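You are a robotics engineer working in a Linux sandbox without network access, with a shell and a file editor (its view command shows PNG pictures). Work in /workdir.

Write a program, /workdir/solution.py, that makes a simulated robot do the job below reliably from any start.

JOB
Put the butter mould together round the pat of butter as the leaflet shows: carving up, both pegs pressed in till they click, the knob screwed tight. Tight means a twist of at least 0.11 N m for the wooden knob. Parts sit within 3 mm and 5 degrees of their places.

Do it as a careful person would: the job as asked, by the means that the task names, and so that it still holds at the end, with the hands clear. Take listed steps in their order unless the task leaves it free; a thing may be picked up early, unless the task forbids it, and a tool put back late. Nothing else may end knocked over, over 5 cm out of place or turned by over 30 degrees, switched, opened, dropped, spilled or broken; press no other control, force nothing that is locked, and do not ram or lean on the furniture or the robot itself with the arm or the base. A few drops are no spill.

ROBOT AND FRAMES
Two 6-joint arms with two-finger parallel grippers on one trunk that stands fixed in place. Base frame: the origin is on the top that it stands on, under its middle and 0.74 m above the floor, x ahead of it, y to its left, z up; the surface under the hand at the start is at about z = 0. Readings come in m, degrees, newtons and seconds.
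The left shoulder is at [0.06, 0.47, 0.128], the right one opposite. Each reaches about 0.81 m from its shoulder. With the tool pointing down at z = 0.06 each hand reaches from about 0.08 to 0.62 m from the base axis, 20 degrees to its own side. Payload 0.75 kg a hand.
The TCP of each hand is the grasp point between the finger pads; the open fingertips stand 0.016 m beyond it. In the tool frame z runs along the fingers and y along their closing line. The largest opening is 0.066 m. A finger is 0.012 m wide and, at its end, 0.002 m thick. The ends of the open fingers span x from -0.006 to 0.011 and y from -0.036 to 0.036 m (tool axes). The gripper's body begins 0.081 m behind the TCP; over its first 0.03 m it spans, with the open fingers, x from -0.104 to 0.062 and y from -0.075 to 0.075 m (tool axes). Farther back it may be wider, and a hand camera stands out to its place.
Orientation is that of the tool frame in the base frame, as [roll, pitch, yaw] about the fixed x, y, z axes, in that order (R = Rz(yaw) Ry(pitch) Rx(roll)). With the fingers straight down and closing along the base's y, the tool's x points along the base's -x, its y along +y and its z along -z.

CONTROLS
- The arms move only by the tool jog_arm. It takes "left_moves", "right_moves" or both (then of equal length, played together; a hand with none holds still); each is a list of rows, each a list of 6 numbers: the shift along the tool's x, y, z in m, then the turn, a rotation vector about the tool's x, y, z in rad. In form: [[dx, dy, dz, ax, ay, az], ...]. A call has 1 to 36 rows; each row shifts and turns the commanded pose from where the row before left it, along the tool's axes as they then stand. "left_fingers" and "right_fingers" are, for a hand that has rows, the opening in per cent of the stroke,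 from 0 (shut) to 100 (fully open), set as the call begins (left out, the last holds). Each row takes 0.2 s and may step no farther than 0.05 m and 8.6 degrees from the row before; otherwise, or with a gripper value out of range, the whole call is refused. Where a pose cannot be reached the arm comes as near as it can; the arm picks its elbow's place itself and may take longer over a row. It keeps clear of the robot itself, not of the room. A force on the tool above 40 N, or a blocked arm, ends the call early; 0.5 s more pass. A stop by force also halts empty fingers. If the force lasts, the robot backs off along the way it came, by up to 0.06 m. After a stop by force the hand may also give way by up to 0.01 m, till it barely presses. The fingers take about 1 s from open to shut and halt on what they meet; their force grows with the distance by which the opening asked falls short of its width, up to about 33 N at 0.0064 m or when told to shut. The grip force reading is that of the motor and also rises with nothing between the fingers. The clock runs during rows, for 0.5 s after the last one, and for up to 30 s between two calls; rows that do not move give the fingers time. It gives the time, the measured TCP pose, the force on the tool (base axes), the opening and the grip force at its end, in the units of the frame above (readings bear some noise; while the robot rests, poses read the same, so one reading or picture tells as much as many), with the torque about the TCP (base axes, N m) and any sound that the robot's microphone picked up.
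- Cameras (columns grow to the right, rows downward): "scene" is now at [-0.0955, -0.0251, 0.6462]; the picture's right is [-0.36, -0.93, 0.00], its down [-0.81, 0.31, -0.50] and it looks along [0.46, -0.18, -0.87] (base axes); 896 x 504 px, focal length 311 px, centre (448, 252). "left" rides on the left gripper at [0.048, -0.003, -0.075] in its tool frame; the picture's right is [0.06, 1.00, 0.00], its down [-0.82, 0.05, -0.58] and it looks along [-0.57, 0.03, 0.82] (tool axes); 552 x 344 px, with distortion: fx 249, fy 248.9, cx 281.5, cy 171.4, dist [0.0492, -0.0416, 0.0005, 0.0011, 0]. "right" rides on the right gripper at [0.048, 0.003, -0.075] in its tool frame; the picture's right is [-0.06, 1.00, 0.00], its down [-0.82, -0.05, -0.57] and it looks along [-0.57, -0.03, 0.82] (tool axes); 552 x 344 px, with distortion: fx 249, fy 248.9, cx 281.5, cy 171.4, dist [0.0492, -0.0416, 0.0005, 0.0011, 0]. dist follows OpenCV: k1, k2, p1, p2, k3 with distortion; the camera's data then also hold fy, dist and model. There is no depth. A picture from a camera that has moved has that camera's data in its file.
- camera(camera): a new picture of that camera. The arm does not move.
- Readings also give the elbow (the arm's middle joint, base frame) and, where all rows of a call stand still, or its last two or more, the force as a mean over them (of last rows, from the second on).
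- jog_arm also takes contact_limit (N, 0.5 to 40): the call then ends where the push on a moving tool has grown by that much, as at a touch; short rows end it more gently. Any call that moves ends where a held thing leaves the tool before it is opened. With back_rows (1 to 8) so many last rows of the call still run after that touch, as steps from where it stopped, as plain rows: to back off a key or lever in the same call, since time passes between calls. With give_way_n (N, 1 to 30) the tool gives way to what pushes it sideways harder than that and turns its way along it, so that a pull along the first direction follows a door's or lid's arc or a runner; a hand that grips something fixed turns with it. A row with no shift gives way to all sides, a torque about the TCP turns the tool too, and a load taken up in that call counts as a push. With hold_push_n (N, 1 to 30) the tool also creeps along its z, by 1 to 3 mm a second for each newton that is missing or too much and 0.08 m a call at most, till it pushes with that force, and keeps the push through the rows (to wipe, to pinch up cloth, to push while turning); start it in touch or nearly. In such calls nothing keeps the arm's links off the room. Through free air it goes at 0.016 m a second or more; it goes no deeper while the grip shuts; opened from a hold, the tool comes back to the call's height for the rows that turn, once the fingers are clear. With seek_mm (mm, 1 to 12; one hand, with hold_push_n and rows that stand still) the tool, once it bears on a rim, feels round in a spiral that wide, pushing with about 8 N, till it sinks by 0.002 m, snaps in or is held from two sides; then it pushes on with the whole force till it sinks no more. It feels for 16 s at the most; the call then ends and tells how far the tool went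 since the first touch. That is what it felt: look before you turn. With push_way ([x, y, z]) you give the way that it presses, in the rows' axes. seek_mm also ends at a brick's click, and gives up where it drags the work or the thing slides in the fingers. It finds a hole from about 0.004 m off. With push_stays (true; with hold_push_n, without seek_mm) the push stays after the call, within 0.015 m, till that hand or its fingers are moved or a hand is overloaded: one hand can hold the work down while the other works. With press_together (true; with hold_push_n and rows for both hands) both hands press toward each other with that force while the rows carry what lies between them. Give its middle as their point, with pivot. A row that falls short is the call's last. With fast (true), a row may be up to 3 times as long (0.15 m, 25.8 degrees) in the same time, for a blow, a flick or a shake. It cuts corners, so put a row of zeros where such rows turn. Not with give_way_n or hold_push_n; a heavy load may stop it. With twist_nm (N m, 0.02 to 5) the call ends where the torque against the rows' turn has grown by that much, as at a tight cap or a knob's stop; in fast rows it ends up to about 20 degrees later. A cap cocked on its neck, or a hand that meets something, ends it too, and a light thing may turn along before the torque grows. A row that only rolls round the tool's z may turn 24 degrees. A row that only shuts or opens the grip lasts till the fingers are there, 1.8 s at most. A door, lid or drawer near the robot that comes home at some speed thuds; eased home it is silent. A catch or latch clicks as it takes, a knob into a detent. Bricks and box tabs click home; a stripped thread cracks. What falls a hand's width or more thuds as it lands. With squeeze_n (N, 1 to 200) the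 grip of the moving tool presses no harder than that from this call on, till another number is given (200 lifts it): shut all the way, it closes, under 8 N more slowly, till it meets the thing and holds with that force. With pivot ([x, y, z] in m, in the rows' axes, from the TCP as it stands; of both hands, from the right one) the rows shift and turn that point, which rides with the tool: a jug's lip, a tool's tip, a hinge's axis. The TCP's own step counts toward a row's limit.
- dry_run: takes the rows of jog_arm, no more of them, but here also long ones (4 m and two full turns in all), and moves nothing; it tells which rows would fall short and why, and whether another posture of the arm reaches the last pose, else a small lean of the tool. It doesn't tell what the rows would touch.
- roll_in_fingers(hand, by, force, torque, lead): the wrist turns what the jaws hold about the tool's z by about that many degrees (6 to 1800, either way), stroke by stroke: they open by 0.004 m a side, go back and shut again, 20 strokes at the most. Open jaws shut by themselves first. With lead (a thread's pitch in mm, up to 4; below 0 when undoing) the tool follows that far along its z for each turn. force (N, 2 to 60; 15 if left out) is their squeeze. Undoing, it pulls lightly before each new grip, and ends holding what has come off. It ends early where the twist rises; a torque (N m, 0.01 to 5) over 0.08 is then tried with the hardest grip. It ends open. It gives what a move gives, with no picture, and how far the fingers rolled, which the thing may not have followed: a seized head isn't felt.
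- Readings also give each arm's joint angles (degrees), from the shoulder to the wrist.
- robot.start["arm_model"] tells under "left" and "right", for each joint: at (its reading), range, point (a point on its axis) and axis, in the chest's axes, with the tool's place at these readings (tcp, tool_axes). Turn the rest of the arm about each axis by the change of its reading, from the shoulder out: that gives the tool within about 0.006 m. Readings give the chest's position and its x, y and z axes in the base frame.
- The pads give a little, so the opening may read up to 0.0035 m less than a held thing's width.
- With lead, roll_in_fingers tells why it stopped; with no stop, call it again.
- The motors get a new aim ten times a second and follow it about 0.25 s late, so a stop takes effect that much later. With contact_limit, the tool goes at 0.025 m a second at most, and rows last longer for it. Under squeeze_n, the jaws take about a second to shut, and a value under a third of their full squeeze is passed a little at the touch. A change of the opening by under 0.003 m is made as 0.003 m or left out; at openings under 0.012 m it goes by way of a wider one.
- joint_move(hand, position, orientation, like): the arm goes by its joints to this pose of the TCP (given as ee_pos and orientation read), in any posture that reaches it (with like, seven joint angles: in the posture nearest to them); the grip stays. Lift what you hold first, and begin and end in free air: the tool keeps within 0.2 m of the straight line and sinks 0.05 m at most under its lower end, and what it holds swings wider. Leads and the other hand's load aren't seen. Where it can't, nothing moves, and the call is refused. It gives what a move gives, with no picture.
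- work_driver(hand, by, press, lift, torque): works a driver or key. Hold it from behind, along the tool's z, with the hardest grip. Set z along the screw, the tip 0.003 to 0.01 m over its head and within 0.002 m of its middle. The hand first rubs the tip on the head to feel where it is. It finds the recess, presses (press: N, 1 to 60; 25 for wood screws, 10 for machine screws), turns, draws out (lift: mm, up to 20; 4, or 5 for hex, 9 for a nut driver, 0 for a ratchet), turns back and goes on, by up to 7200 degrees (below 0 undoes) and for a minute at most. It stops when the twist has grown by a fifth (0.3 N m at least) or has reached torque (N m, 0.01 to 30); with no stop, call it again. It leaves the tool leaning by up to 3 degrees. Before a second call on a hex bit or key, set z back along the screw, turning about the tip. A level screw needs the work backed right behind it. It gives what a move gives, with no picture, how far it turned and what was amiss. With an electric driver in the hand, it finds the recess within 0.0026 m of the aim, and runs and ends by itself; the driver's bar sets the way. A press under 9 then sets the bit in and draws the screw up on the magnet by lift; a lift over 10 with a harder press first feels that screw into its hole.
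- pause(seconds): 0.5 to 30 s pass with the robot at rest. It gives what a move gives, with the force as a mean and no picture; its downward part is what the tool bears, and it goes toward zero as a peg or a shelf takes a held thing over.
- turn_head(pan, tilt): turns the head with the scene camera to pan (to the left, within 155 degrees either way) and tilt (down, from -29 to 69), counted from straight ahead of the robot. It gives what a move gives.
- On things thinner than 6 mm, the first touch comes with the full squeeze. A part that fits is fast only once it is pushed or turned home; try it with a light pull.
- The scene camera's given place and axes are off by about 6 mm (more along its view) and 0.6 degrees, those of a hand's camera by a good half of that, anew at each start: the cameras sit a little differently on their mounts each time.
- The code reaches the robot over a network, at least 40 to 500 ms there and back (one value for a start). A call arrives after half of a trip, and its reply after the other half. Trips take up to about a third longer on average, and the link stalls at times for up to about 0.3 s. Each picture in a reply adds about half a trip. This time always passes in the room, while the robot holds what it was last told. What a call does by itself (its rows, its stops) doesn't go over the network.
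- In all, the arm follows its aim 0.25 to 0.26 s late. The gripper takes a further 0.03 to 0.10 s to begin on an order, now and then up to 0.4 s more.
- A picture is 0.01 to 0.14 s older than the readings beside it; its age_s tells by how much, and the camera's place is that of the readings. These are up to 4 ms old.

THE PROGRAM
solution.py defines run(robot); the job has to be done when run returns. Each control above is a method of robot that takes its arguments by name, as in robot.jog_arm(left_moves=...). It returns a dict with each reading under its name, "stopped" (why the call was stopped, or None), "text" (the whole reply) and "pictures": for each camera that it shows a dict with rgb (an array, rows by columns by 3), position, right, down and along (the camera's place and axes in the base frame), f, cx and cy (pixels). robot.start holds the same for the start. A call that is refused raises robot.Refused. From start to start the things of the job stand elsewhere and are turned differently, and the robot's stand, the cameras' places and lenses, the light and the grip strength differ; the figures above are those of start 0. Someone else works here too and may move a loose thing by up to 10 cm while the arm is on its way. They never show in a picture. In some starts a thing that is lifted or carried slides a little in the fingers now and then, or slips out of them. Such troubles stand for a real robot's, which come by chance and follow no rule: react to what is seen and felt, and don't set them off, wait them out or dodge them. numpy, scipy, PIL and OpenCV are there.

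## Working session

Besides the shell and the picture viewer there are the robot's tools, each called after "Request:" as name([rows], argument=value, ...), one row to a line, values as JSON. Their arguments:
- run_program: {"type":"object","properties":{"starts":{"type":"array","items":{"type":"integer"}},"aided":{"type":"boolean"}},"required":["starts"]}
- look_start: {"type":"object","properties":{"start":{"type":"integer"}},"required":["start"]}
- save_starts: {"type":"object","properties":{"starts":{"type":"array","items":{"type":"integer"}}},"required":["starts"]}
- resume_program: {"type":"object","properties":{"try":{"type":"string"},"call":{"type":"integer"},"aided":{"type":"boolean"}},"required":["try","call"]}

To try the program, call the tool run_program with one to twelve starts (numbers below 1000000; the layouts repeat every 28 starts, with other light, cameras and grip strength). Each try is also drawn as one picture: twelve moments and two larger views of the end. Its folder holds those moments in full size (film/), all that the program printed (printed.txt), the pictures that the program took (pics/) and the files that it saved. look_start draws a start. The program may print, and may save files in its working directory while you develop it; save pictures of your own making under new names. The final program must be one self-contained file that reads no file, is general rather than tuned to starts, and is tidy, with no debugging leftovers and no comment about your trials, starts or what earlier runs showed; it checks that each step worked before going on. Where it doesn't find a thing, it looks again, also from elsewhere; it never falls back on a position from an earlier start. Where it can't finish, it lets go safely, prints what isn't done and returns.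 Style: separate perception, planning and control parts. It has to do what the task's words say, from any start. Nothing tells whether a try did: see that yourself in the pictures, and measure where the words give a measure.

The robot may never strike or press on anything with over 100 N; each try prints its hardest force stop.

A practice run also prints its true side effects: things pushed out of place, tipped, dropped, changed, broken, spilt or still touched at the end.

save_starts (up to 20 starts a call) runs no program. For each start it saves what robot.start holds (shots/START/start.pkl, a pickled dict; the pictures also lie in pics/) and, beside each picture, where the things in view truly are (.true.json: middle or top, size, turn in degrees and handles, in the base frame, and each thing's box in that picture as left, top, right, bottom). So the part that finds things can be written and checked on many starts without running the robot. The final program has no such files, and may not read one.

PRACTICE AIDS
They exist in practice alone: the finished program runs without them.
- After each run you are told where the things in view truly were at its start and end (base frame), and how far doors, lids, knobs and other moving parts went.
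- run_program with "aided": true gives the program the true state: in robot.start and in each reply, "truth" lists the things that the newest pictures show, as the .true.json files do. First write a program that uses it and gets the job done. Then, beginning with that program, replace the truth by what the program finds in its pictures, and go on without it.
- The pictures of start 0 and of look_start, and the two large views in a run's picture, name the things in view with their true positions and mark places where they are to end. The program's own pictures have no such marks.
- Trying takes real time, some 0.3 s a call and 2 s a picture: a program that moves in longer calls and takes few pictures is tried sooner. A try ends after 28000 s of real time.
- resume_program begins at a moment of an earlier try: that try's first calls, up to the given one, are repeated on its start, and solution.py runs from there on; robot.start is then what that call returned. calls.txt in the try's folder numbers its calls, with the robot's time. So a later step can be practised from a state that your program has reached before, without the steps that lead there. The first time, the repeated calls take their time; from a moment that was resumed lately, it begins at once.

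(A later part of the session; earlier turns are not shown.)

```bash
cd /workdir && cat src/h_job.py; cat dev/exp.py
```

```text
class Mover:
    """Moves the arms about, takes parts, passes them on and lets them go."""

    def __init__(self, world, arms, observer, planner):
        self.world, self.arms, self.observer, self.planner = world, arms, observer, planner

    def go(self, arm, goal, **options):
        """Goes through free air; an idle arm that is in the way moves off first."""
        other, (points, room) = self.planner.other(arm), self.planner.load(arm)
        if not other.part and clearance(carry(goal, points), room, self.planner.beside(arm)) < 0.015:
            self.park(other)
        arm.follow(self.planner.path(arm, goal), **options)

    def park(self, arm):
        goal = frame(np.diag([-1.0, 1, -1]), [0.3, arm.kinematics.shoulder[1], 0.27])
        if apart(arm.tool, goal)[0] < 0.03:
            return
        if self.world.board is None:
            arm.anchor()
            arm.follow(np.linspace(arm.kinematics.solve(arm.tool), arm.kinematics.solve(goal), 10))
        else:
            self.go(arm, goal)

    def aim(self, arm, part, grasp):
        tool = self.planner.pick(arm, part, grasp)[1]
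        if tool is None:
            raise Trouble(f"the {part.kind} cannot be gripped as planned")
        return tool

    def approach(self, arm, part, grasp):
        """Brings the open fingers round a part; returns the pose that they were sent to."""
        self.go(arm, self.planner.view(arm, part.pose[:3, 3], self.aim(arm, part, grasp)), opening=grasp.opening)
        guesses = None if part.propped else rests_near(part.shape, part.pose, self.world.board)
        self.observer.spot(arm, part, 16 * MM, 0.4, guesses)
        hold = inverse(part.pose) @ self.aim(arm, part, grasp)
        self.go(arm, backed(part.pose @ hold, 0.035))
        for back in (0.012, 0):
            self.observer.spot(arm, part, 6 * MM, 0.5)
            arm.settle(backed(part.pose @ hold, back), spread([1, 1, 2] if back else [0.8, 0.8, 1.2], 0.5), 3)
        return part.pose @ hold

    def shut(self, arm, part, grasp, tool, squeeze=FULL_SQUEEZE):
        """Shuts the fingers on the part; `tool` is the pose that they were sent to."""
        arm.part, arm.grip = part, inverse(arm.tool) @ part.pose
        arm.taken = Grasp(inverse(part.pose) @ tool, grasp.width)
        arm.fingers(0, squeeze_n=BUTTER_SQUEEZE if part.kind == "butter" else squeeze)
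        dbg("shut", arm.opening / MM, "miss", difference(inverse(arm.grip), arm.taken.tool) / spread(1, 1))
        if not arm.holds():
            arm.part = None
            arm.fingers(grasp.opening)
            raise Trouble(f"the fingers did not close on the {part.kind} as they should")
        part.holder = arm

    def fetch(self, arm, part, grasp):
        """Takes a part from where it lies and lifts it clear."""
        part.failed.append((arm, grasp))
        self.shut(arm, part, grasp, self.approach(arm, part, grasp))
        arm.reach(shifted(arm.tool, Z * (self.planner.lift_of(part, part.pose) + 0.01)))
        part.propped = False
        if not arm.holds():
            raise Trouble(f"the {part.kind} did not stay in the fingers")
        part.failed.clear()
        self.observer.in_hand(arm)

    def let_go(self, arm):
        part = arm.part
        arm.trace([arm.tool])
        part.pose = arm.tool @ arm.grip
        arm.fingers(FULL_OPENING if part.kind == "butter" else arm.taken.release)
        part.holder = None if part.holder is arm else part.holder
        arm.part = None
        arm.reach(backed(arm.tool, 0.035))

    def recover(self, arm):
        """After a mishap: finds out whether the hand still holds its part, and draws it clear."""
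        arm.wait(1.5)
        part = arm.part
        if part and not arm.holds():
            arm.part = None
            part.holder = next((other for other in self.arms if other.part is part), None)
            part.doubted = part.holder is None
        if arm.part and part.seat is not None:
            self.let_go(arm)
        elif arm.part:
            arm.reach(shifted(arm.tool, Z * self.planner.lift_of(part, arm.tool @ arm.grip)), 3 * MM)
            part.propped = False
        elif hand_clearance(arm.tool, arm.opening, self.planner.obstacles() + self.planner.beside(arm), 0.05) < 0.05:
            arm.reach(backed(arm.tool, 0.035))

    def hand_over(self, giver, taker, grasp):
        part = giver.part
        pose = self.planner.meeting(giver, giver.grasp(), taker, grasp)[1]
        if pose is None:
            raise Trouble(f"the {part.kind} cannot be passed on")
        self.go(giver, pose @ inverse(giver.grip))
        self.observer.in_hand(giver, 8 * MM)
        part.pose = giver.tool @ giver.grip
        self.go(taker, backed(part.pose @ grasp.tool, 0.06), opening=grasp.opening + 6 * MM)
        for reach, back in ((12 * MM, 0.025), (5 * MM, 0)):
            self.observer.spot(taker, part, reach, 0.45)
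            taker.settle(backed(part.pose @ grasp.tool, back), spread(1.2, 0.5), 3)
        self.shut(taker, part, grasp, part.pose @ grasp.tool)
        self.let_go(giver)
        if not taker.holds():
            raise Trouble(f"the {part.kind} did not stay in the fingers")
        self.park(giver)
        self.observer.in_hand(taker, 6 * MM)

    def put_down(self, arm, stop):
        """Stands the held part on the table."""
        if arm.part.shape.profile is not None:
            stop = self.planner.pick(arm, arm.part, arm.grasp(), stop)[1] @ arm.grip
        self.go(arm, shifted(stop, Z * 0.025) @ inverse(arm.grip))
        self.observer.in_hand(arm, 8 * MM)
        arm.reach(shifted(stop, -Z * 2 * MM) @ inverse(arm.grip), 3 * MM)
        dbg("put down", difference(arm.tool @ arm.grip, stop) / spread(1, 1))
        self.let_go(arm)

    def give_up(self, arm):
        """Sets down whatever the hand holds, on free ground if it gets there."""
        with contextlib.suppress(Trouble):
            stops = self.planner.free_spots(arm.part, (arm.tool @ arm.grip)[:3, :3])
            stop = next((stop for stop in stops if strain(arm, stop @ inverse(arm.grip)) < 6), None)
            if stop is not None:
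                self.go(arm, shifted(stop, Z * 0.025) @ inverse(arm.grip))
        points, room = self.planner.load(arm)
        things, drop = self.planner.obstacles(), 0
        while clearance(carry(shifted(arm.tool, -Z * drop), points), 0 * room, things) > 0:
            drop += MM
        arm.reach(shifted(arm.tool, -Z * drop), 3 * MM)
        self.let_go(arm)


class Fitter:
    """Brings a held part into its place in the mould. Places are poses in the base's frame."""

    def __init__(self, world, observer, planner, mover):
        self.world, self.observer, self.planner, self.mover = world, observer, planner, mover

    def standing(self, arm, place):
        """The held part's pose in its place's frame."""
        return inverse(self.world.base.pose @ place) @ arm.tool @ arm.grip

    def tool_for(self, arm, place, pose):
        return self.world.base.pose @ place @ pose @ inverse(arm.grip)

    def sight(self, arm, place, slack=3 * MM):
        if not arm.holds():
            raise Trouble(f"the {arm.part.kind} did not stay in the fingers")
        self.observer.sight(arm, self.planner.other(arm), slack)
        dbg("stands", difference(self.standing(arm, place), np.eye(4)) / spread(1, 1))
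        return self.standing(arm, place)

    def hover(self, arm, seat):
        """Brings the held part over its seat and the free arm's camera to it; returns the part's place."""
        planner, part = self.planner, arm.part
        place = planner.put(arm, part, arm.grasp(), seat)[1]
        if place is None:
            raise Trouble(f"the {part.kind} cannot be put in as it is held")
        poses = [frame(position=Z * ENTRY[part.kind]), np.eye(4)]
        for mouth in MOUTHS[part.kind][:1]:
            poses[:0] = [mouth.pose(planner.corners(arm, inverse(arm.grip), place, mouth)[0][1], 0)]
        if part.kind == "knob":
            poses += [at(0, 0, 0, yaw) for yaw in span(SWEEP, 35)]
        tools = [self.tool_for(arm, place, pose) for pose in poses]
        self.mover.go(arm, shifted(tools[0], Z * HOVER))
        self.mover.go(planner.other(arm), planner.watch(arm, tools), opening=FULL_OPENING)
        self.sight(arm, place, 12 * MM)
        return place

    def feed(self, arm, place, poses, step=1.5):
        """Takes the held part slowly through poses in its place's frame."""
        tools = [self.tool_for(arm, place, pose) for pose in poses]
        arm.trace([tool for a, b in zip(tools, tools[1:]) for tool in line(a, b, step * MM, 1.5 * DEG)])

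    def enter(self, arm, place, mouth):
        """Feeds the held part into an opening, corner first."""
        signs = self.planner.corners(arm, inverse(arm.grip), place, mouth)[0][1]
        for dip, inset in ((2, 1), (2.4, 1.4), (2.4, 0.7), (3, 1), (1.5, 1.4), (3, 1.8)):
            arm.reach(self.tool_for(arm, place, mouth.pose(signs, -5 * MM, 1, -inset)), 3 * MM)
            self.sight(arm, place)
            for depth, within in ((-3, spread([1.2, 1.2, 1.5], 0.6)), (dip, spread([1.8, 1.8, 0.8], 1))):
                start = mouth.pose(signs, depth * MM, 1, -inset)
                arm.settle(self.tool_for(arm, place, start), within, 3)
            for poses, corners in zip(mouth.way_in(signs, dip * MM), ([signs], mouth.choices)):
                self.feed(arm, place, [start] + poses)
                start, standing = poses[-1], self.sight(arm, place)
                sunk = min(mouth.sunk(corner, standing) for corner in corners)
                wanted = min(mouth.sunk(signs, start), mouth.height)
                dbg("sunk", sunk / MM, "of", wanted / MM)
                if sunk < max(0.45 * wanted, wanted - 4.5 * MM):
                    break
            else:
                return
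            arm.trim = np.zeros(6)
            arm.reach(shifted(arm.tool, Z * (mouth.sunk(signs, standing) + 5 * MM)), 3 * MM)
        raise Trouble(f"the {arm.part.kind} finds no way in")

    def lay_on(self, arm, place):
        """Lowers the held part squarely on to its place."""
        arm.reach(self.tool_for(arm, place, at(0, 0, 8)), 3 * MM)
        self.sight(arm, place)
        arm.settle(self.tool_for(arm, place, at(0, 0, 5)), spread([0.6, 0.6, 1.5], 0.5))
        self.feed(arm, place, [at(0, 0, 5), at(0, 0, -1.5)], 1)

    def drop_into(self, arm, place, rim, depth, lift):
        """Feeds the held peg straight into a hole; heights are over its place, in millimetres."""
        for x, y in [(0, 0), (0, 0), (1, 0), (-1, 0), (0, 1), (0, -1), (1, 1), (-1, -1)]:
            arm.reach(self.tool_for(arm, place, at(0, 0, rim + lift)), 3 * MM)
            self.sight(arm, place, 5 * MM)
            arm.settle(self.tool_for(arm, place, at(x, y, rim + 3.5)), spread([0.7, 0.7, 1.5], 0.5), 3)
            self.feed(arm, place, [at(x, y, rim + 3.5), at(x, y, rim - depth)])
            height = self.standing(arm, place)[2, 3] / MM
            dbg("peg", (x, y), difference(self.standing(arm, place), np.eye(4)) / spread(1, 1), arm.force)
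            if height < rim - 0.45 * depth:
                return
        raise Trouble("the peg finds no way in")

    def press_home(self, arm, place):
        """Pushes on the peg's head with the shut fingertips till it clicks."""
        rotation, top = arm.tool[:3, :3], (self.world.base.pose @ place)[:3, 3]
        tips = np.array([FINGER_TIP, FINGER_HEEL]) * [1, 0, 1] @ rotation.T
        head = frame(rotation, top - np.average(tips, 0, np.exp((tips[:, 2].min() - tips[:, 2]) / (1.5 * MM))))
        for _ in range(3):
            if arm.clicked():
                return
            arm.reach(shifted(head, Z * 0.025))
            arm.fingers(0)
            arm.settle(shifted(head, Z * 8 * MM), spread([1, 1, 1.5], 0.5))
            arm.reach(shifted(head, Z * 3.5 * MM), 2 * MM)
            for force in range(9, 31, 3):
                arm.press(shifted(head, Z * 3.5 * MM), [force - 4.5, force - 3, force - 1.5, force][2 * (force > 9):])
                dbg("press", force, arm.force, difference(arm.tool, head) / spread(1, 1), arm.heard)
                if arm.clicked():
                    break
            arm.reach(shifted(head, Z * 0.03))
        if not arm.clicked():
            raise Trouble("the peg does not click")

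    def stroke(self, arm, place, height, start, end, orbit=0):
        """The tool poses that turn the knob from one angle to another, clockwise from above for a growing one."""
        angles = np.linspace(start, end, int(abs(end - start) / 8) + 2)[1:]
        return [self.tool_for(arm, place, at(orbit * np.cos(angle / 20), orbit * np.sin(angle / 20), height, -angle))
                for angle in angles]

    def catch_thread(self, arm, place):
        """Starts the held knob on its stud, and pulls lightly to see the plate come along."""
        knob, plate, angle = arm.part, self.world.of_kind("plate")[0], 0
        for orbit in (0, 1.5, 2.5, 1.5):
            arm.trace(self.stroke(arm, place, 14, angle, -SWEEP))
            self.sight(arm, place)
            arm.settle(self.tool_for(arm, place, at(0, 0, 9, SWEEP)), spread([0.7, 0.7, 1.5], 0.5), 3)
            self.feed(arm, place, [at(0, 0, 9, SWEEP), at(0, 0, 4, SWEEP)], 1)
            arm.screw(self.stroke(arm, place, 3, -SWEEP, SWEEP, orbit), 1.5)
            knob.seat, angle = place, SWEEP
            arm.reach(self.tool_for(arm, place, at(0, 0, 14, -angle)), 2 * MM)
            dbg("lifted", difference(self.standing(arm, place), np.eye(4)) / spread(1, 1))
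            if self.observer.risen(plate, 10 * MM):
                return self.feed(arm, place, [at(0, 0, 14, -angle), at(0, 0, 3, -angle)])
            knob.seat = None
        raise Trouble("the knob does not catch its thread")

    def spin(self, arm, place, height, idle):
        """Turns the knob for one stroke or till it is snug, which it returns; notes the twists of free turning."""
        for angle in range(-SWEEP, SWEEP, SWEEP // 2):
            if arm.screw(self.stroke(arm, place, height, angle, angle + SWEEP // 2), twist_nm=SNUG) or arm.twist > SNUG:
                return True
            idle.append(arm.twist)
        return False

    def wrench(self, arm, place, height, idle):
        """Turns the snug knob on in small steps, till it has twice taken a tight twist; returns the twists."""
        twists = [0, 0]
        for angle in range(-SWEEP, 48 - SWEEP, 6):
            if sorted(twists)[-2] < TIGHT:
                arm.screw(self.stroke(arm, place, height, angle, angle + 6))
                twists.append(arm.twist - np.median(idle))
        dbg("twists", np.array(twists), "idle", np.array(idle))
        return sorted(twists)

    def tighten(self):
        """Screws the started knob down stroke by stroke, till it is tight."""
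        knob, grasp = self.world.of_kind("knob")[0], grasps_of("knob")[0]
        arm = min(self.planner.arms, key=lambda arm: self.planner.pick(arm, knob, grasp)[0])
        self.mover.park(self.planner.other(arm))
        tool = self.mover.approach(arm, knob, grasp)
        place = inverse(self.world.base.pose) @ tool @ inverse(grasp.tool)
        proud = np.clip((place[2, 3] - knob.seat[2, 3]) / MM, 0, 5)
        squeeze, idle, snug = SCREWING_SQUEEZE, [0.04], False
        for count in range(16):
            arm.grip, height = inverse(grasp.tool), -min(0.85 * count, proud)
            arm.fingers(grasp.width + 9 * MM)
            angle = -np.arctan2(*self.standing(arm, place)[1::-1, 0]) / DEG
            arm.trace(self.stroke(arm, place, height, angle, -SWEEP))
            self.mover.shut(arm, knob, grasp, tool, squeeze)
            arm.grip = inverse(grasp.tool)
            dbg("stroke", count, snug, angle, proud, arm.opening / MM, self.standing(arm, place)[:3, 3] / MM)
            if not snug:
                snug = self.spin(arm, place, height, idle)
                continue
            twists = self.wrench(arm, place, height, idle)
            if twists[-2] >= TIGHT:
                self.mover.let_go(arm)
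                return self.check(arm, knob, knob.seat)
            snug = twists[-3] > SNUG / 2
            squeeze = FULL_SQUEEZE if snug else squeeze
        raise Trouble("the knob does not get tight")

    def check(self, arm, part, place):
        """Makes sure that a part that has been let go sits in its place, looking from afar if need be."""
        for again in (False, True):
            if again:
                self.mover.go(arm, self.planner.view(arm, part.pose[:3, 3]), opening=FULL_OPENING)
            try:
                part.pose = self.observer.inspect(arm, self.planner.other(arm), part, place)
            except Trouble:
                continue
            seat = inverse(self.world.base.pose) @ part.pose
            corners = box_points(part.shape.bounds, 1)[1::2]
            miss = np.abs(carry(seat, corners) - carry(place, corners)).max(0)
            dbg("SEATED", part.kind, difference(seat, place) / spread(1, 1), miss / MM)
            if np.all(miss < np.array(SEATED.get(part.kind, (3, 3, 3.5))) * MM):
                part.seat = seat if part.kind == "butter" else place
                part.pose = self.world.base.pose @ part.seat
                return
        raise Trouble(f"the {part.kind} does not sit in its place")

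    def fit(self, arm, seat):
        part = arm.part
        place = self.hover(arm, seat)
        arm.heard = ""
        for mouth in MOUTHS[part.kind]:
            self.enter(arm, place, mouth)
        if part.kind == "end":
            arm.reach(self.tool_for(arm, place, frame(position=Z * LET_GO["end"])), 3 * MM)
        elif part.kind == "butter":
            self.lay_on(arm, place)
        elif part.kind == "peg":
            self.drop_into(arm, place, 81, 8, 6)
            self.drop_into(arm, place, 13, 10, 32)
        elif part.kind == "knob":
            self.catch_thread(arm, place)
        part.propped = True
        self.mover.let_go(arm)
        if part.kind == "peg":
            self.press_home(arm, place)
        if part.kind != "knob":
            self.check(arm, part, place)


class Job:
    """Takes the steps of the leaflet in turn."""

    STEPS = ["block", "butter", "side", "side", "end", "end", "yoke", "yoke", "peg", "peg", "plate", "knob"]
    ATTEMPTS = 5

    # Tilt, lean and spin of the hand for the views that calibrate an arm.
    CALIBRATION_VIEWS = [(15, 0, 0), (35, -20, 50), (5, 20, 110), (30, 22, -50), (10, -22, -110), (45, 0, 0),
                         (0, 0, 50), (25, 0, -25)]

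    def __init__(self, robot):
        self.robot, self.world = robot, World()
        self.arms = [Arm(robot, "left"), Arm(robot, "right")]
        self.observer, self.planner = Observer(self.world, self.arms), Planner(self.world, self.arms)
        self.mover = Mover(self.world, self.arms, self.observer, self.planner)
        self.fitter = Fitter(self.world, self.observer, self.planner, self.mover)

    def survey(self):
        """Looks over the table, from other places too as long as a part is missing."""
        for arm in self.arms:
            self.mover.park(arm)
        for pan in (0, 25, -25):
            self.robot.turn_head(pan=pan, tilt=58)
            self.observer.take_stock(self.observer.scene(self.robot.camera(camera="scene")["pictures"]["scene"]))
            if all(part.pose is not None for part in self.world.parts):
                return

    def calibrate(self):
        """Learns each arm's errors from views of the base, which must stay where it is meanwhile."""
        world, start = self.world, self.robot.start
        for arm in self.arms:
            self.mover.park(arm)
            arm.calibration = Calibration(arm.name, arm.kinematics)
        world.forget()
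        self.survey()
        if world.base.pose is None:
            raise Trouble("the base is nowhere to be seen")
        surveyed = world.base.pose = levelled(world.base.pose, BASE_TOP)
        for arm in self.arms:
            arm.calibration.fit_mount(start["pictures"][arm.name], start[arm.name + "_opening"])
            for view in self.CALIBRATION_VIEWS:
                goal = aimed(arm, world.base.pose[:3, 3], *view, 0.26)
                if strain(arm, goal) < 6 and len(arm.calibration.views) < 6:
                    self.mover.go(arm, goal)
                    self.observer.calibration_view(arm, surveyed)
            self.mover.park(arm)
        calibrated = world.base.pose
        world.move_all(calibrated @ inverse(surveyed))
        self.survey()
        if world.base.pose is not calibrated or min(len(arm.calibration.views) for arm in self.arms) < 3:
            raise Trouble("the hands' cameras do not see the base where it was")

    def take(self, kind):
        """Gets a part into the hand that will seat it; returns that arm and the seat."""
        for _ in range(3):
            parts = [arm.part for arm in self.arms if arm.part]
            if not parts:
                self.survey()
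                parts = [part for part in self.world.of_kind(kind) if part.seat is None and part.pose is not None]
            if not parts:
                raise Trouble(f"the {kind} is nowhere to be seen")
            route = self.planner.route(parts, self.world.open_seats(kind))
            dbg("ROUTE", kind, route.cost, *[f"{a.name} {g.tool[2, 2]:.2f}" for a, g in route.holds], route.stop is not None)
            arm, grasp = route.holds[0]
            if not arm.part:
                self.mover.fetch(arm, route.part, grasp)
            for taker, grasp in route.holds[1:]:
                self.mover.hand_over(arm, taker, grasp)
                arm = taker
            if route.stop is None:
                return arm, route.seat
            self.mover.put_down(arm, route.stop)
        raise Trouble(f"the {kind} does not get any nearer to its place")

    def seat(self, kind):
        if self.world.open_seats(kind):
            self.fitter.fit(*self.take(kind))
        if kind == "knob":
            self.fitter.tighten()

    def persist(self, action, *arguments):
        """Does something, and after a mishap takes it up afresh."""
        for attempt in range(self.ATTEMPTS):
            try:
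                for arm in self.arms if attempt else ():
                    self.mover.recover(arm)
                return action(*arguments)
            except (Trouble, self.robot.Refused) as trouble:
                print(f"Mishap: {trouble}.")
                dbg("MISHAP", trouble)
        raise Trouble("too many mishaps")

    def clear_hands(self):
        for arm in self.arms:
            with contextlib.suppress(Trouble, self.robot.Refused):
                self.mover.recover(arm)
                if arm.part:
                    self.mover.give_up(arm)
                self.mover.park(arm)

    def work(self):
        left = list(self.STEPS)
        with contextlib.suppress(Trouble):
            self.persist(self.calibrate)
            while left:
                self.persist(self.seat, left[0])
                dbg("DONE", left[0])
                left.pop(0)
        self.clear_hands()
        print(f"Not done: {', '.join(left)}." if left else "The mould is together and its knob is tight.")


def run(robot):
    Job(robot).work()
from built import *
import built,harness,time,pickle
from harness import save
S=spread(1,1)
RESUME=None
def main(job):
    job.ATTEMPTS=4
    if not hasattr(job,'done'):
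        job.persist(job.calibrate); job.done=0; save(job,'cal')
    while job.done<12:
        job.persist(job.seat,job.STEPS[job.done]); job.done+=1; save(job,f's{job.done}')
    job.clear_hands(); print('ALL DONE')
```

```bash
cd /workdir; ls dev; ls runs/051_start51 | head; grep -nE "MISHAP|EVENT|SEATED|ROUTE|sunk|stands" runs/051_start51/dbg.txt | head -50
```

```text
T0.pkl
__pycache__
b1.py
basefit.pkl
basefit2.pkl
bot.py
build.py
built.py
c1.py
c2.py
calls.py
ck.py
exp.py
exp_full.py
f1.py
final.py
fing.pkl
h1.py
h2.py
h3.py
h4.py
h5.py
harness.py
head.py
hyst.pkl
ims_base.pkl
ims_block.pkl
ims_end.pkl
ims_pegs.pkl
ims_plate.pkl
ims_side.pkl
ims_yoke.pkl
j1.py
j2.py
j3.py
k1.py
k2.py
k3.py
k4.py
k5.py
k6.py
k7.py
kin.py
lint.py
load.py
mask_left.npy
mask_right.npy
mont.py
old_job.py
p1.py
p2.py
p3.py
peck.py
pole.py
pole2.py
pole3.py
raw.py
s1.py
s2.py
show.py
sub.py
t1.py
t2.py
t3.py
t4.py
t5.py
t6.py
t7.py
top.py
v1.py
v2.py
v3.py
v4.py
vis0.py
calls.txt
ck_cal.pkl
ck_last.pkl
dbg.txt
film
film.png
log.pkl
pics
printed.txt
solution.py
51:49 ROUTE block 4.9 left -0.94 False
71:70 stands [ 0.53 -1.99 24.32 -3.92 -3.17 -0.11]
76:73 stands [ 1.17 -2.05 14.23 -4.02 -2.55 -0.17]
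87:82 stands [-0.99  1.47  5.35 -3.51 -2.37  0.12]
88:82 sunk 2.47 of 3.85
93:85 stands [ 0.26 -0.5   2.71 -0.19 -0.4  -0.12]
94:85 sunk 0.84 of 4.0
99:89 stands [ 1.87 -3.05 10.8  -3.6  -2.25 -0.05]
108:96 stands [ 0.14 -1.19 -4.24 -2.32  5.73  0.77]
109:96 sunk 4.38 of 3.85
114:99 stands [-0.77 -0.71  5.02 -1.42 -5.68 -1.61]
115:99 sunk -6.68 of 4.0
120:103 stands [ 1.62 -0.94 11.3  -3.7  -2.48 -0.28]
127:108 stands [-1.04  0.77  5.2  -3.34 -2.24  0.11]
128:108 sunk 2.42 of 3.85
133:111 stands [ 0.04 -0.68  2.78 -0.08 -0.12  0.12]
134:111 sunk 1.07 of 4.0
139:115 stands [ 1.35 -1.04 11.07 -3.88 -2.24  0.21]
148:122 stands [-0.99  1.39  5.03 -3.36 -1.85  0.03]
149:122 sunk 2.27 of 3.85
154:125 stands [ 0.51 -1.64  5.13 -0.44 -0.18  0.23]
155:125 sunk -1.52 of 4.0
160:129 stands [ 3.   -3.67 11.56 -3.91 -2.24  0.  ]
169:136 stands [-2.72  4.22  6.69 -3.11 -1.86  0.13]
170:136 sunk 0.49 of 3.85
175:140 stands [ 4.13 -4.39 11.16 -3.87 -2.19  0.1 ]
184:147 stands [-0.8   1.58  4.95 -3.02 -1.99  0.45]
185:147 sunk 2.29 of 3.85
190:150 stands [ 0.44 -0.66  2.68 -0.05  0.05  0.16]
191:150 sunk 1.26 of 4.0
192:151 MISHAP the block finds no way in
193:155 ROUTE block 1.94 left -0.92 False
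201:161 stands [-2.57 -2.55 24.92 -4.28  2.61  0.19]
206:164 stands [-2.18 -2.09 15.86 -4.06  2.59  0.34]
215:171 stands [ 0.46  1.26  3.98 -3.1   2.   -0.31]
216:171 sunk 3.31 of 3.85
221:174 stands [ 0.44 -1.2   3.74 -0.25 -0.2   0.09]
222:174 sunk -0.04 of 4.0
227:178 stands [-5.36 -3.66 12.42 -3.89  2.4   0.02]
238:187 stands [ 0.8   1.33  4.03 -3.29  2.04 -0.24]
239:187 sunk 3.39 of 3.85
244:190 stands [ 0.29 -0.3   2.86 -0.15 -0.44 -0.04]
245:190 sunk 0.69 of 4.0
250:194 stands [-1.99 -0.17 11.78 -3.97  2.5  -0.01]
260:202 stands [ 0.91  1.36  5.45 -3.11  1.93 -0.21]
261:202 sunk 1.78 of 3.85
266:205 stands [ 0.65 -0.61  2.78 -0.2  -0.32  0.03]
267:205 sunk 0.84 of 4.0
272:209 stands [-3.76 -2.01 13.81 -3.94  2.5   0.01]
283:218 stands [ 1.    1.41  5.94 -3.42  2.18 -0.22]
```

```bash
cd /workdir && cat dev/harness.py dev/show.py dev/load.py dev/build.py; cat solution.py
```

```text
import pickle,time,os,traceback,importlib,io,sys,cv2,numpy as np
np.set_printoptions(precision=2,suppress=True,linewidth=200)
import built
def packed(r):
    r=dict(r); r.pop('truth',None)
    if r.get('pictures'): r['pictures']={k:{**d,'rgb':cv2.imencode('.png',np.asarray(d['rgb']))[1]} for k,d in r['pictures'].items()}
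    return r
def unpacked(r):
    for d in (r.get('pictures') or {}).values(): d['rgb']=cv2.imdecode(d['rgb'],-1)
    return r
def read_log(run):
    f=open(run+'/log.pkl','rb'); st=unpacked(pickle.load(f)); L=[]
    try:
        while True: L.append(pickle.load(f))
    except (EOFError,pickle.UnpicklingError): return st,L
class Proxy:
    """Counts and logs the calls."""
    def __init__(s,robot,n=0):
        s.r=robot; s.n=n; s.start=robot.start; s.Refused=robot.Refused; s.clock=robot.start.get('clock',0); s.job=None; s.real=0
        s.log=open('log.pkl','wb'); pickle.dump(packed(robot.start),s.log)
    def __getattr__(s,name):
        if name.startswith('__'): raise AttributeError(name)
        def f(**k):
            t=time.time(); r=getattr(s.r,name)(**k); s.n+=1; built.CALL[0]=s.n; s.clock=r.get('clock',s.clock); s.real+=time.time()-t
            s.last=r; s.dt=time.time()-t
            if r.get('stopped') or r.get('heard'): built.dbg('EVENT',name,r.get('stopped'),r.get('heard'))
            pickle.dump((s.n,name,k,packed(r),snapshot(s.job) if name=='camera' else None),s.log); s.log.flush(); return r
        return f
def bare(d):
    p=built.Picture.__new__(built.Picture); p.__dict__.update(d); p.clear=cv2.imdecode(d['clear'],-1); return p
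class P(pickle.Pickler):
    def persistent_id(s,o):
        if isinstance(o,Proxy): return 'robot'
        if isinstance(o,built.Shape):
            for k,v in built.SHAPES.items():
                if v is o: return k
    def reducer_override(s,o):
        if isinstance(o,built.Picture): return bare,({**{k:getattr(o,k) for k in('focal','centre','distortion','pose')},'clear':cv2.imencode('.png',o.clear)[1]},)
        return NotImplemented
class U(pickle.Unpickler):
    robot=None
    def persistent_load(s,k): return s.robot if k=='robot' else built.SHAPES[k]
def snapshot(job):
    b=io.BytesIO(); P(b).dump(job); return b.getvalue()
def restore(data,robot=None):
    u=U(io.BytesIO(data)); u.robot=robot; return u.load()
def save(job,name):
    pickle.dump((job.robot.n,snapshot(job)),open(f'ck_{name}.pkl','wb')); built.dbg(f'[ck {name} call {job.robot.n} t={job.robot.clock:.0f} real {time.time()-T0:.0f} robot {job.robot.real:.0f} cpu {time.process_time():.0f}]')
def run(robot):
    global T0; T0=time.time()
    import exp
    p=Proxy(robot); built.OUT[0]=open('dbg.txt','w',buffering=1)
    if exp.RESUME:
        p.n,data=pickle.load(open(f'/workdir/runs/{exp.RESUME[0]}/ck_{exp.RESUME[1]}.pkl','rb')); job=restore(data,p)
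    else: job=built.Job(p)
    p.job=job
    try: exp.main(job)
    except BaseException as e:
        traceback.print_exc(file=built.OUT[0]); print('EXC',repr(e),[f'{f.name}:{f.lineno}' for f in traceback.extract_tb(e.__traceback__)[2:]])
    finally:
        save(job,'last'); print(f'[last call {p.n} real {time.time()-T0:.0f}]')
# usage: show.py RUN call... : overlays of the world model as before that picture
import sys; sys.path.insert(0,'/workdir/dev')
exec(open('/workdir/dev/load.py').read()); import harness,built
ims=[]; sc=float(os.environ.get('SC',1.4))
for n,(p,a,job) in shots(sys.argv[1],list(map(int,sys.argv[2:]))).items():
    items=job.world.things()+[(b.part.shape,b.tool@b.grip) for b in job.arms if b.part]
    im=overlay(p,[(s,T) for s,T in items if hasattr(s,'outline')],sc,gamma=.8)
    if a: im[cv2.resize(cv2.morphologyEx(p.clear,cv2.MORPH_GRADIENT,np.ones((2,2))),im.shape[1::-1],interpolation=0)>0]=(255,0,255)
    cv2.putText(im,str(n),(5,20),0,.7,(255,0,0),2); ims.append(im)
sheet(ims,cols=min(2,len(ims)))
import glob as _g, pickle, sys, time, os
sys.path.insert(0,"/workdir/dev")
for _f in sorted(_g.glob('/workdir/src/[a-z]_*.py')): exec(compile(open(_f).read(),_f,'exec'))
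def dbg(*a): print("   ",*[round(float(x),2) if isinstance(x,(float,np.floating)) else x for x in a])
np.set_printoptions(precision=2,suppress=True,linewidth=190)
KIND={'butter mould base':'base','carved print block':'block','butter pat':'butter','grooved side board':'side','end board':'end','clamp yoke':'yoke','press plate':'plate','locking peg':'peg','wooden knob':'knob','work board':'board'}
def overlay(p,items,sc=2,crop=None,gamma=1):
    im=cv2.resize((255*(p.rgb/255.)**gamma).astype(np.uint8),None,fx=sc,fy=sc,interpolation=cv2.INTER_CUBIC)
    for k,(sh,T) in enumerate(items):
        P,D,_=edges_in_sight(p,sh,T,[it for j,it in enumerate(items) if j!=k])
        for u in (p.pixels(carry(T,P))+.5)*sc-.5: cv2.circle(im,(int(round(u[0])),int(round(u[1]))),1 if sc>2 else 0,(0,255,255),-1)
    return im if crop is None else im[int(crop[1]*sc):int(crop[3]*sc),int(crop[0]*sc):int(crop[2]*sc)]
def sheet(ims,fn='/tmp/a.png',cols=2,rot=False):
    h=max(i.shape[0] for i in ims);w=max(i.shape[1] for i in ims); W=np.zeros((h*((len(ims)+cols-1)//cols),w*cols,3),np.uint8)
    for k,i in enumerate(ims): W[k//cols*h:k//cols*h+i.shape[0],k%cols*w:k%cols*w+i.shape[1]]=i[::-1,::-1] if rot else i
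    cv2.imwrite(fn,W[...,::-1])
def scatter(x,y,c=None,size=(300,240),title=''):
    im=np.full((size[1],size[0],3),255,np.uint8); x=np.asarray(x,float); y=np.asarray(y,float)
    fx=lambda v:int(30+(v-x.min())/(np.ptp(x)+1e-9)*(size[0]-40)); fy=lambda v:int(size[1]-20-(v-y.min())/(np.ptp(y)+1e-9)*(size[1]-35))
    cv2.line(im,(fx(0),0),(fx(0),size[1]),(200,200,200)); cv2.line(im,(0,fy(0)),(size[0],fy(0)),(200,200,200))
    pal=[(0,0,0),(255,0,0),(0,0,255),(0,160,0),(255,160,0),(200,0,200)]
    for k in range(len(x)): cv2.circle(im,(fx(x[k]),fy(y[k])),2,pal[int(c[k])%6] if c is not None else pal[0],-1)
    for t,p in ((f'{y.max():.2f} {title}',(0,12)),(f'{y.min():.2f}',(0,size[1]-18)),(f'{x.min():.2f}',(25,size[1]-4)),(f'{x.max():.2f}',(size[0]-45,size[1]-4))): cv2.putText(im,t,p,0,0.4,(0,0,0))
    return im
def jac(k,q):
    T=k.forward(q); return np.array([difference(k.forward(q+1e-6*e),T)/1e-6 for e in np.eye(6)]).T
def shots(run,which=None):
    import harness
    st,L=harness.read_log(sorted(_g.glob(f'/workdir/runs/{run}*'))[0]); out={}
    for n,name,kw,r,snap in L:
        if name!='camera' or (which and n not in which): continue
        harness.unpacked(r)
        job=harness.restore(snap); cam=kw['camera']; p=Picture(r['pictures'][cam]); a=None
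        if cam!='scene':
            a=job.arms[cam=='right']; a.read=p.pose@inverse(a.calibration.read_mount); p.pose=a.tool@a.calibration.mount; p.mask_fingers(a.tool,a.opening); a.calibration.board_redness is None or p.mark_warm(a.calibration.board_redness)
        out[n]=(p,a,job)
    return out
S=spread(1,1)
import glob,sys,re
src=''.join(open(f).read() for f in sorted(glob.glob('/workdir/src/[a-z]_*.py')))
DBG='''
QUIET=[False]; OUT=[None]; CALL=[0]
def dbg(*a):
    if not QUIET[0]: print(CALL[0],*[round(float(x),2) if isinstance(x,(float,np.floating)) else x for x in a],file=OUT[0])
'''
open('/workdir/dev/built.py','w').write(src+DBG)
final=re.sub(r'(?m)^ *dbg\(.*\n','',src)
compile(src,'built','exec'); compile(final,'final','exec'); open('/workdir/dev/final.py','w').write(final)
if len(sys.argv)>1 and sys.argv[1]=='final': open('/workdir/solution.py','w').write(final)
else: open('/workdir/solution.py','w').write("import sys\nsys.path.insert(0,'/workdir/dev')\nimport harness\ndef run(robot):\n    harness.run(robot)\n")
import sys
sys.path.insert(0,'/workdir/dev')
import harness
def run(robot):
    harness.run(robot)
```

```bash
cd /workdir && sed -n 49,100p runs/051_start51/dbg.txt; SC=1.6 python dev/show.py 051_start51 84 85 110 111
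```

```text
49 confirm yoke 0.95 [ 0.1   0.02 -0.01 -0.23 -0.14  0.05]
49 confirm knob 0.92 [-0.12 -0.03 -0.01 -0.03  0.01 -0.01]
49 ROUTE block 4.9 left -0.94 False
51 anchored [ 0.95  0.64 -0.78  0.09  0.22  0.17]
52 spot block 0.95 188 [-1.14 -1.23 -2.04 -0.07  0.29  0.48]
54 anchored [-2.13 -0.54  1.25  0.1   0.17 -0.22]
55 spot block 0.96 131 [-0.49  0.31 -0.42 -0.21 -0.19  0.04]
56 settle [ 1.45 -1.11  0.26 -0.08 -0.17  0.11]
57 settle [ 0.44  0.17 -0.42 -0.09 -0.16  0.1 ]
58 spot block 0.93 131 [-0.07 -0.3   0.23 -0.13  0.13 -0.09]
59 settle [-0.97  0.57  0.62 -0.13 -0.16  0.09]
60 settle [-0.75 -0.03  1.63 -0.05 -0.09  0.  ]
61 settle [ 0.81  0.3   1.51 -0.19 -0.08  0.03]
62 shut 57.6 miss [ 0.35  0.78 -1.51 -0.07 -0.19 -0.03]
64 held 0.91 112 [ 0.27 -0.54 -0.06  0.2  -0.14  0.21]
66 anchored [ 0.08  1.04 -3.57  0.31 -0.05 -0.13]
66 watch 36 1.29
68 anchored [-1.16 -0.25 -0.73  0.08  0.27  0.39]
70 fits 0.81/151 0.88/111 0.79/309 0.78/183
70 fuse [0.88 0.74 0.97 0.76] [-0.7  -0.98  1.   -0.22 -0.46  0.16]
70 base [ 0.9   1.04 -1.25  0.1   0.41 -0.05]
70 grip [ 0.26 -0.19 -0.93 -0.07  0.28  0.01]
70 stands [ 0.53 -1.99 24.32 -3.92 -3.17 -0.11]
73 fits 0.76/153 0.89/111 0.89/260 0.69/190
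73 fuse [0.9  0.7  0.96 0.71] [-0.6  -1.08  0.64 -0.24 -0.46  0.09]
73 base [-0.12 -0.14  0.04 -0.02 -0.03  0.04]
73 grip [ 0.02 -0.01 -0.07 -0.09  0.01 -0.04]
73 stands [ 1.17 -2.05 14.23 -4.02 -2.55 -0.17]
74 settle [ 0.36  1.47 -3.69  0.3   0.02 -0.08]
75 settle [ 0.17  1.06 -3.41  0.11  0.03  0.05]
76 settle [ 0.19 -0.52  3.32 -0.08  0.07  0.03]
77 settle [ 0.96 -1.4   2.01 -0.2  -0.12  0.12]
78 settle [ 0.76 -0.93  1.41 -0.29 -0.11  0.17]
79 settle [-0.24 -1.12  0.38 -0.16  0.1  -0.2 ]
82 fits 0.75/204 0.89/111 0.88/262 0.59/193
82 fuse [0.93 0.59 0.95 0.73] [-0.4  -0.53  1.01 -0.04 -0.36  0.2 ]
82 base [-0.74  1.57  0.08 -0.11 -0.   -0.19]
82 grip [ 0.06 -0.02 -0.15 -0.19  0.13 -0.08]
82 stands [-0.99  1.47  5.35 -3.51 -2.37  0.12]
82 sunk 2.47 of 3.85
85 fits 0.64/204 0.89/111 0.82/221 0.65/201
85 fuse [0.94 0.68 0.95 0.93] [-0.47 -0.76  1.15 -0.01 -0.34  0.29]
85 base [ 0.07  0.37 -0.14  0.05  0.   -0.08]
85 grip [-0.04  0.01  0.12  0.14 -0.04  0.04]
85 stands [ 0.26 -0.5   2.71 -0.19 -0.4  -0.12]
85 sunk 0.84 of 4.0
89 fits 0.72/174 0.88/111 0.86/276 0.65/190
89 fuse [0.88 0.75 0.94 0.61] [-0.49 -0.75  1.29 -0.11 -0.55  0.18]
89 base [ 0.   -0.2  -0.03 -0.05  0.14  0.02]
89 grip [-0.1   0.01  0.12 -0.04 -0.18 -0.01]
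89 stands [ 1.87 -3.05 10.8  -3.6  -2.25 -0.05]
90 settle [ 0.38  0.94 -0.9   0.08  0.04 -0.06]
```

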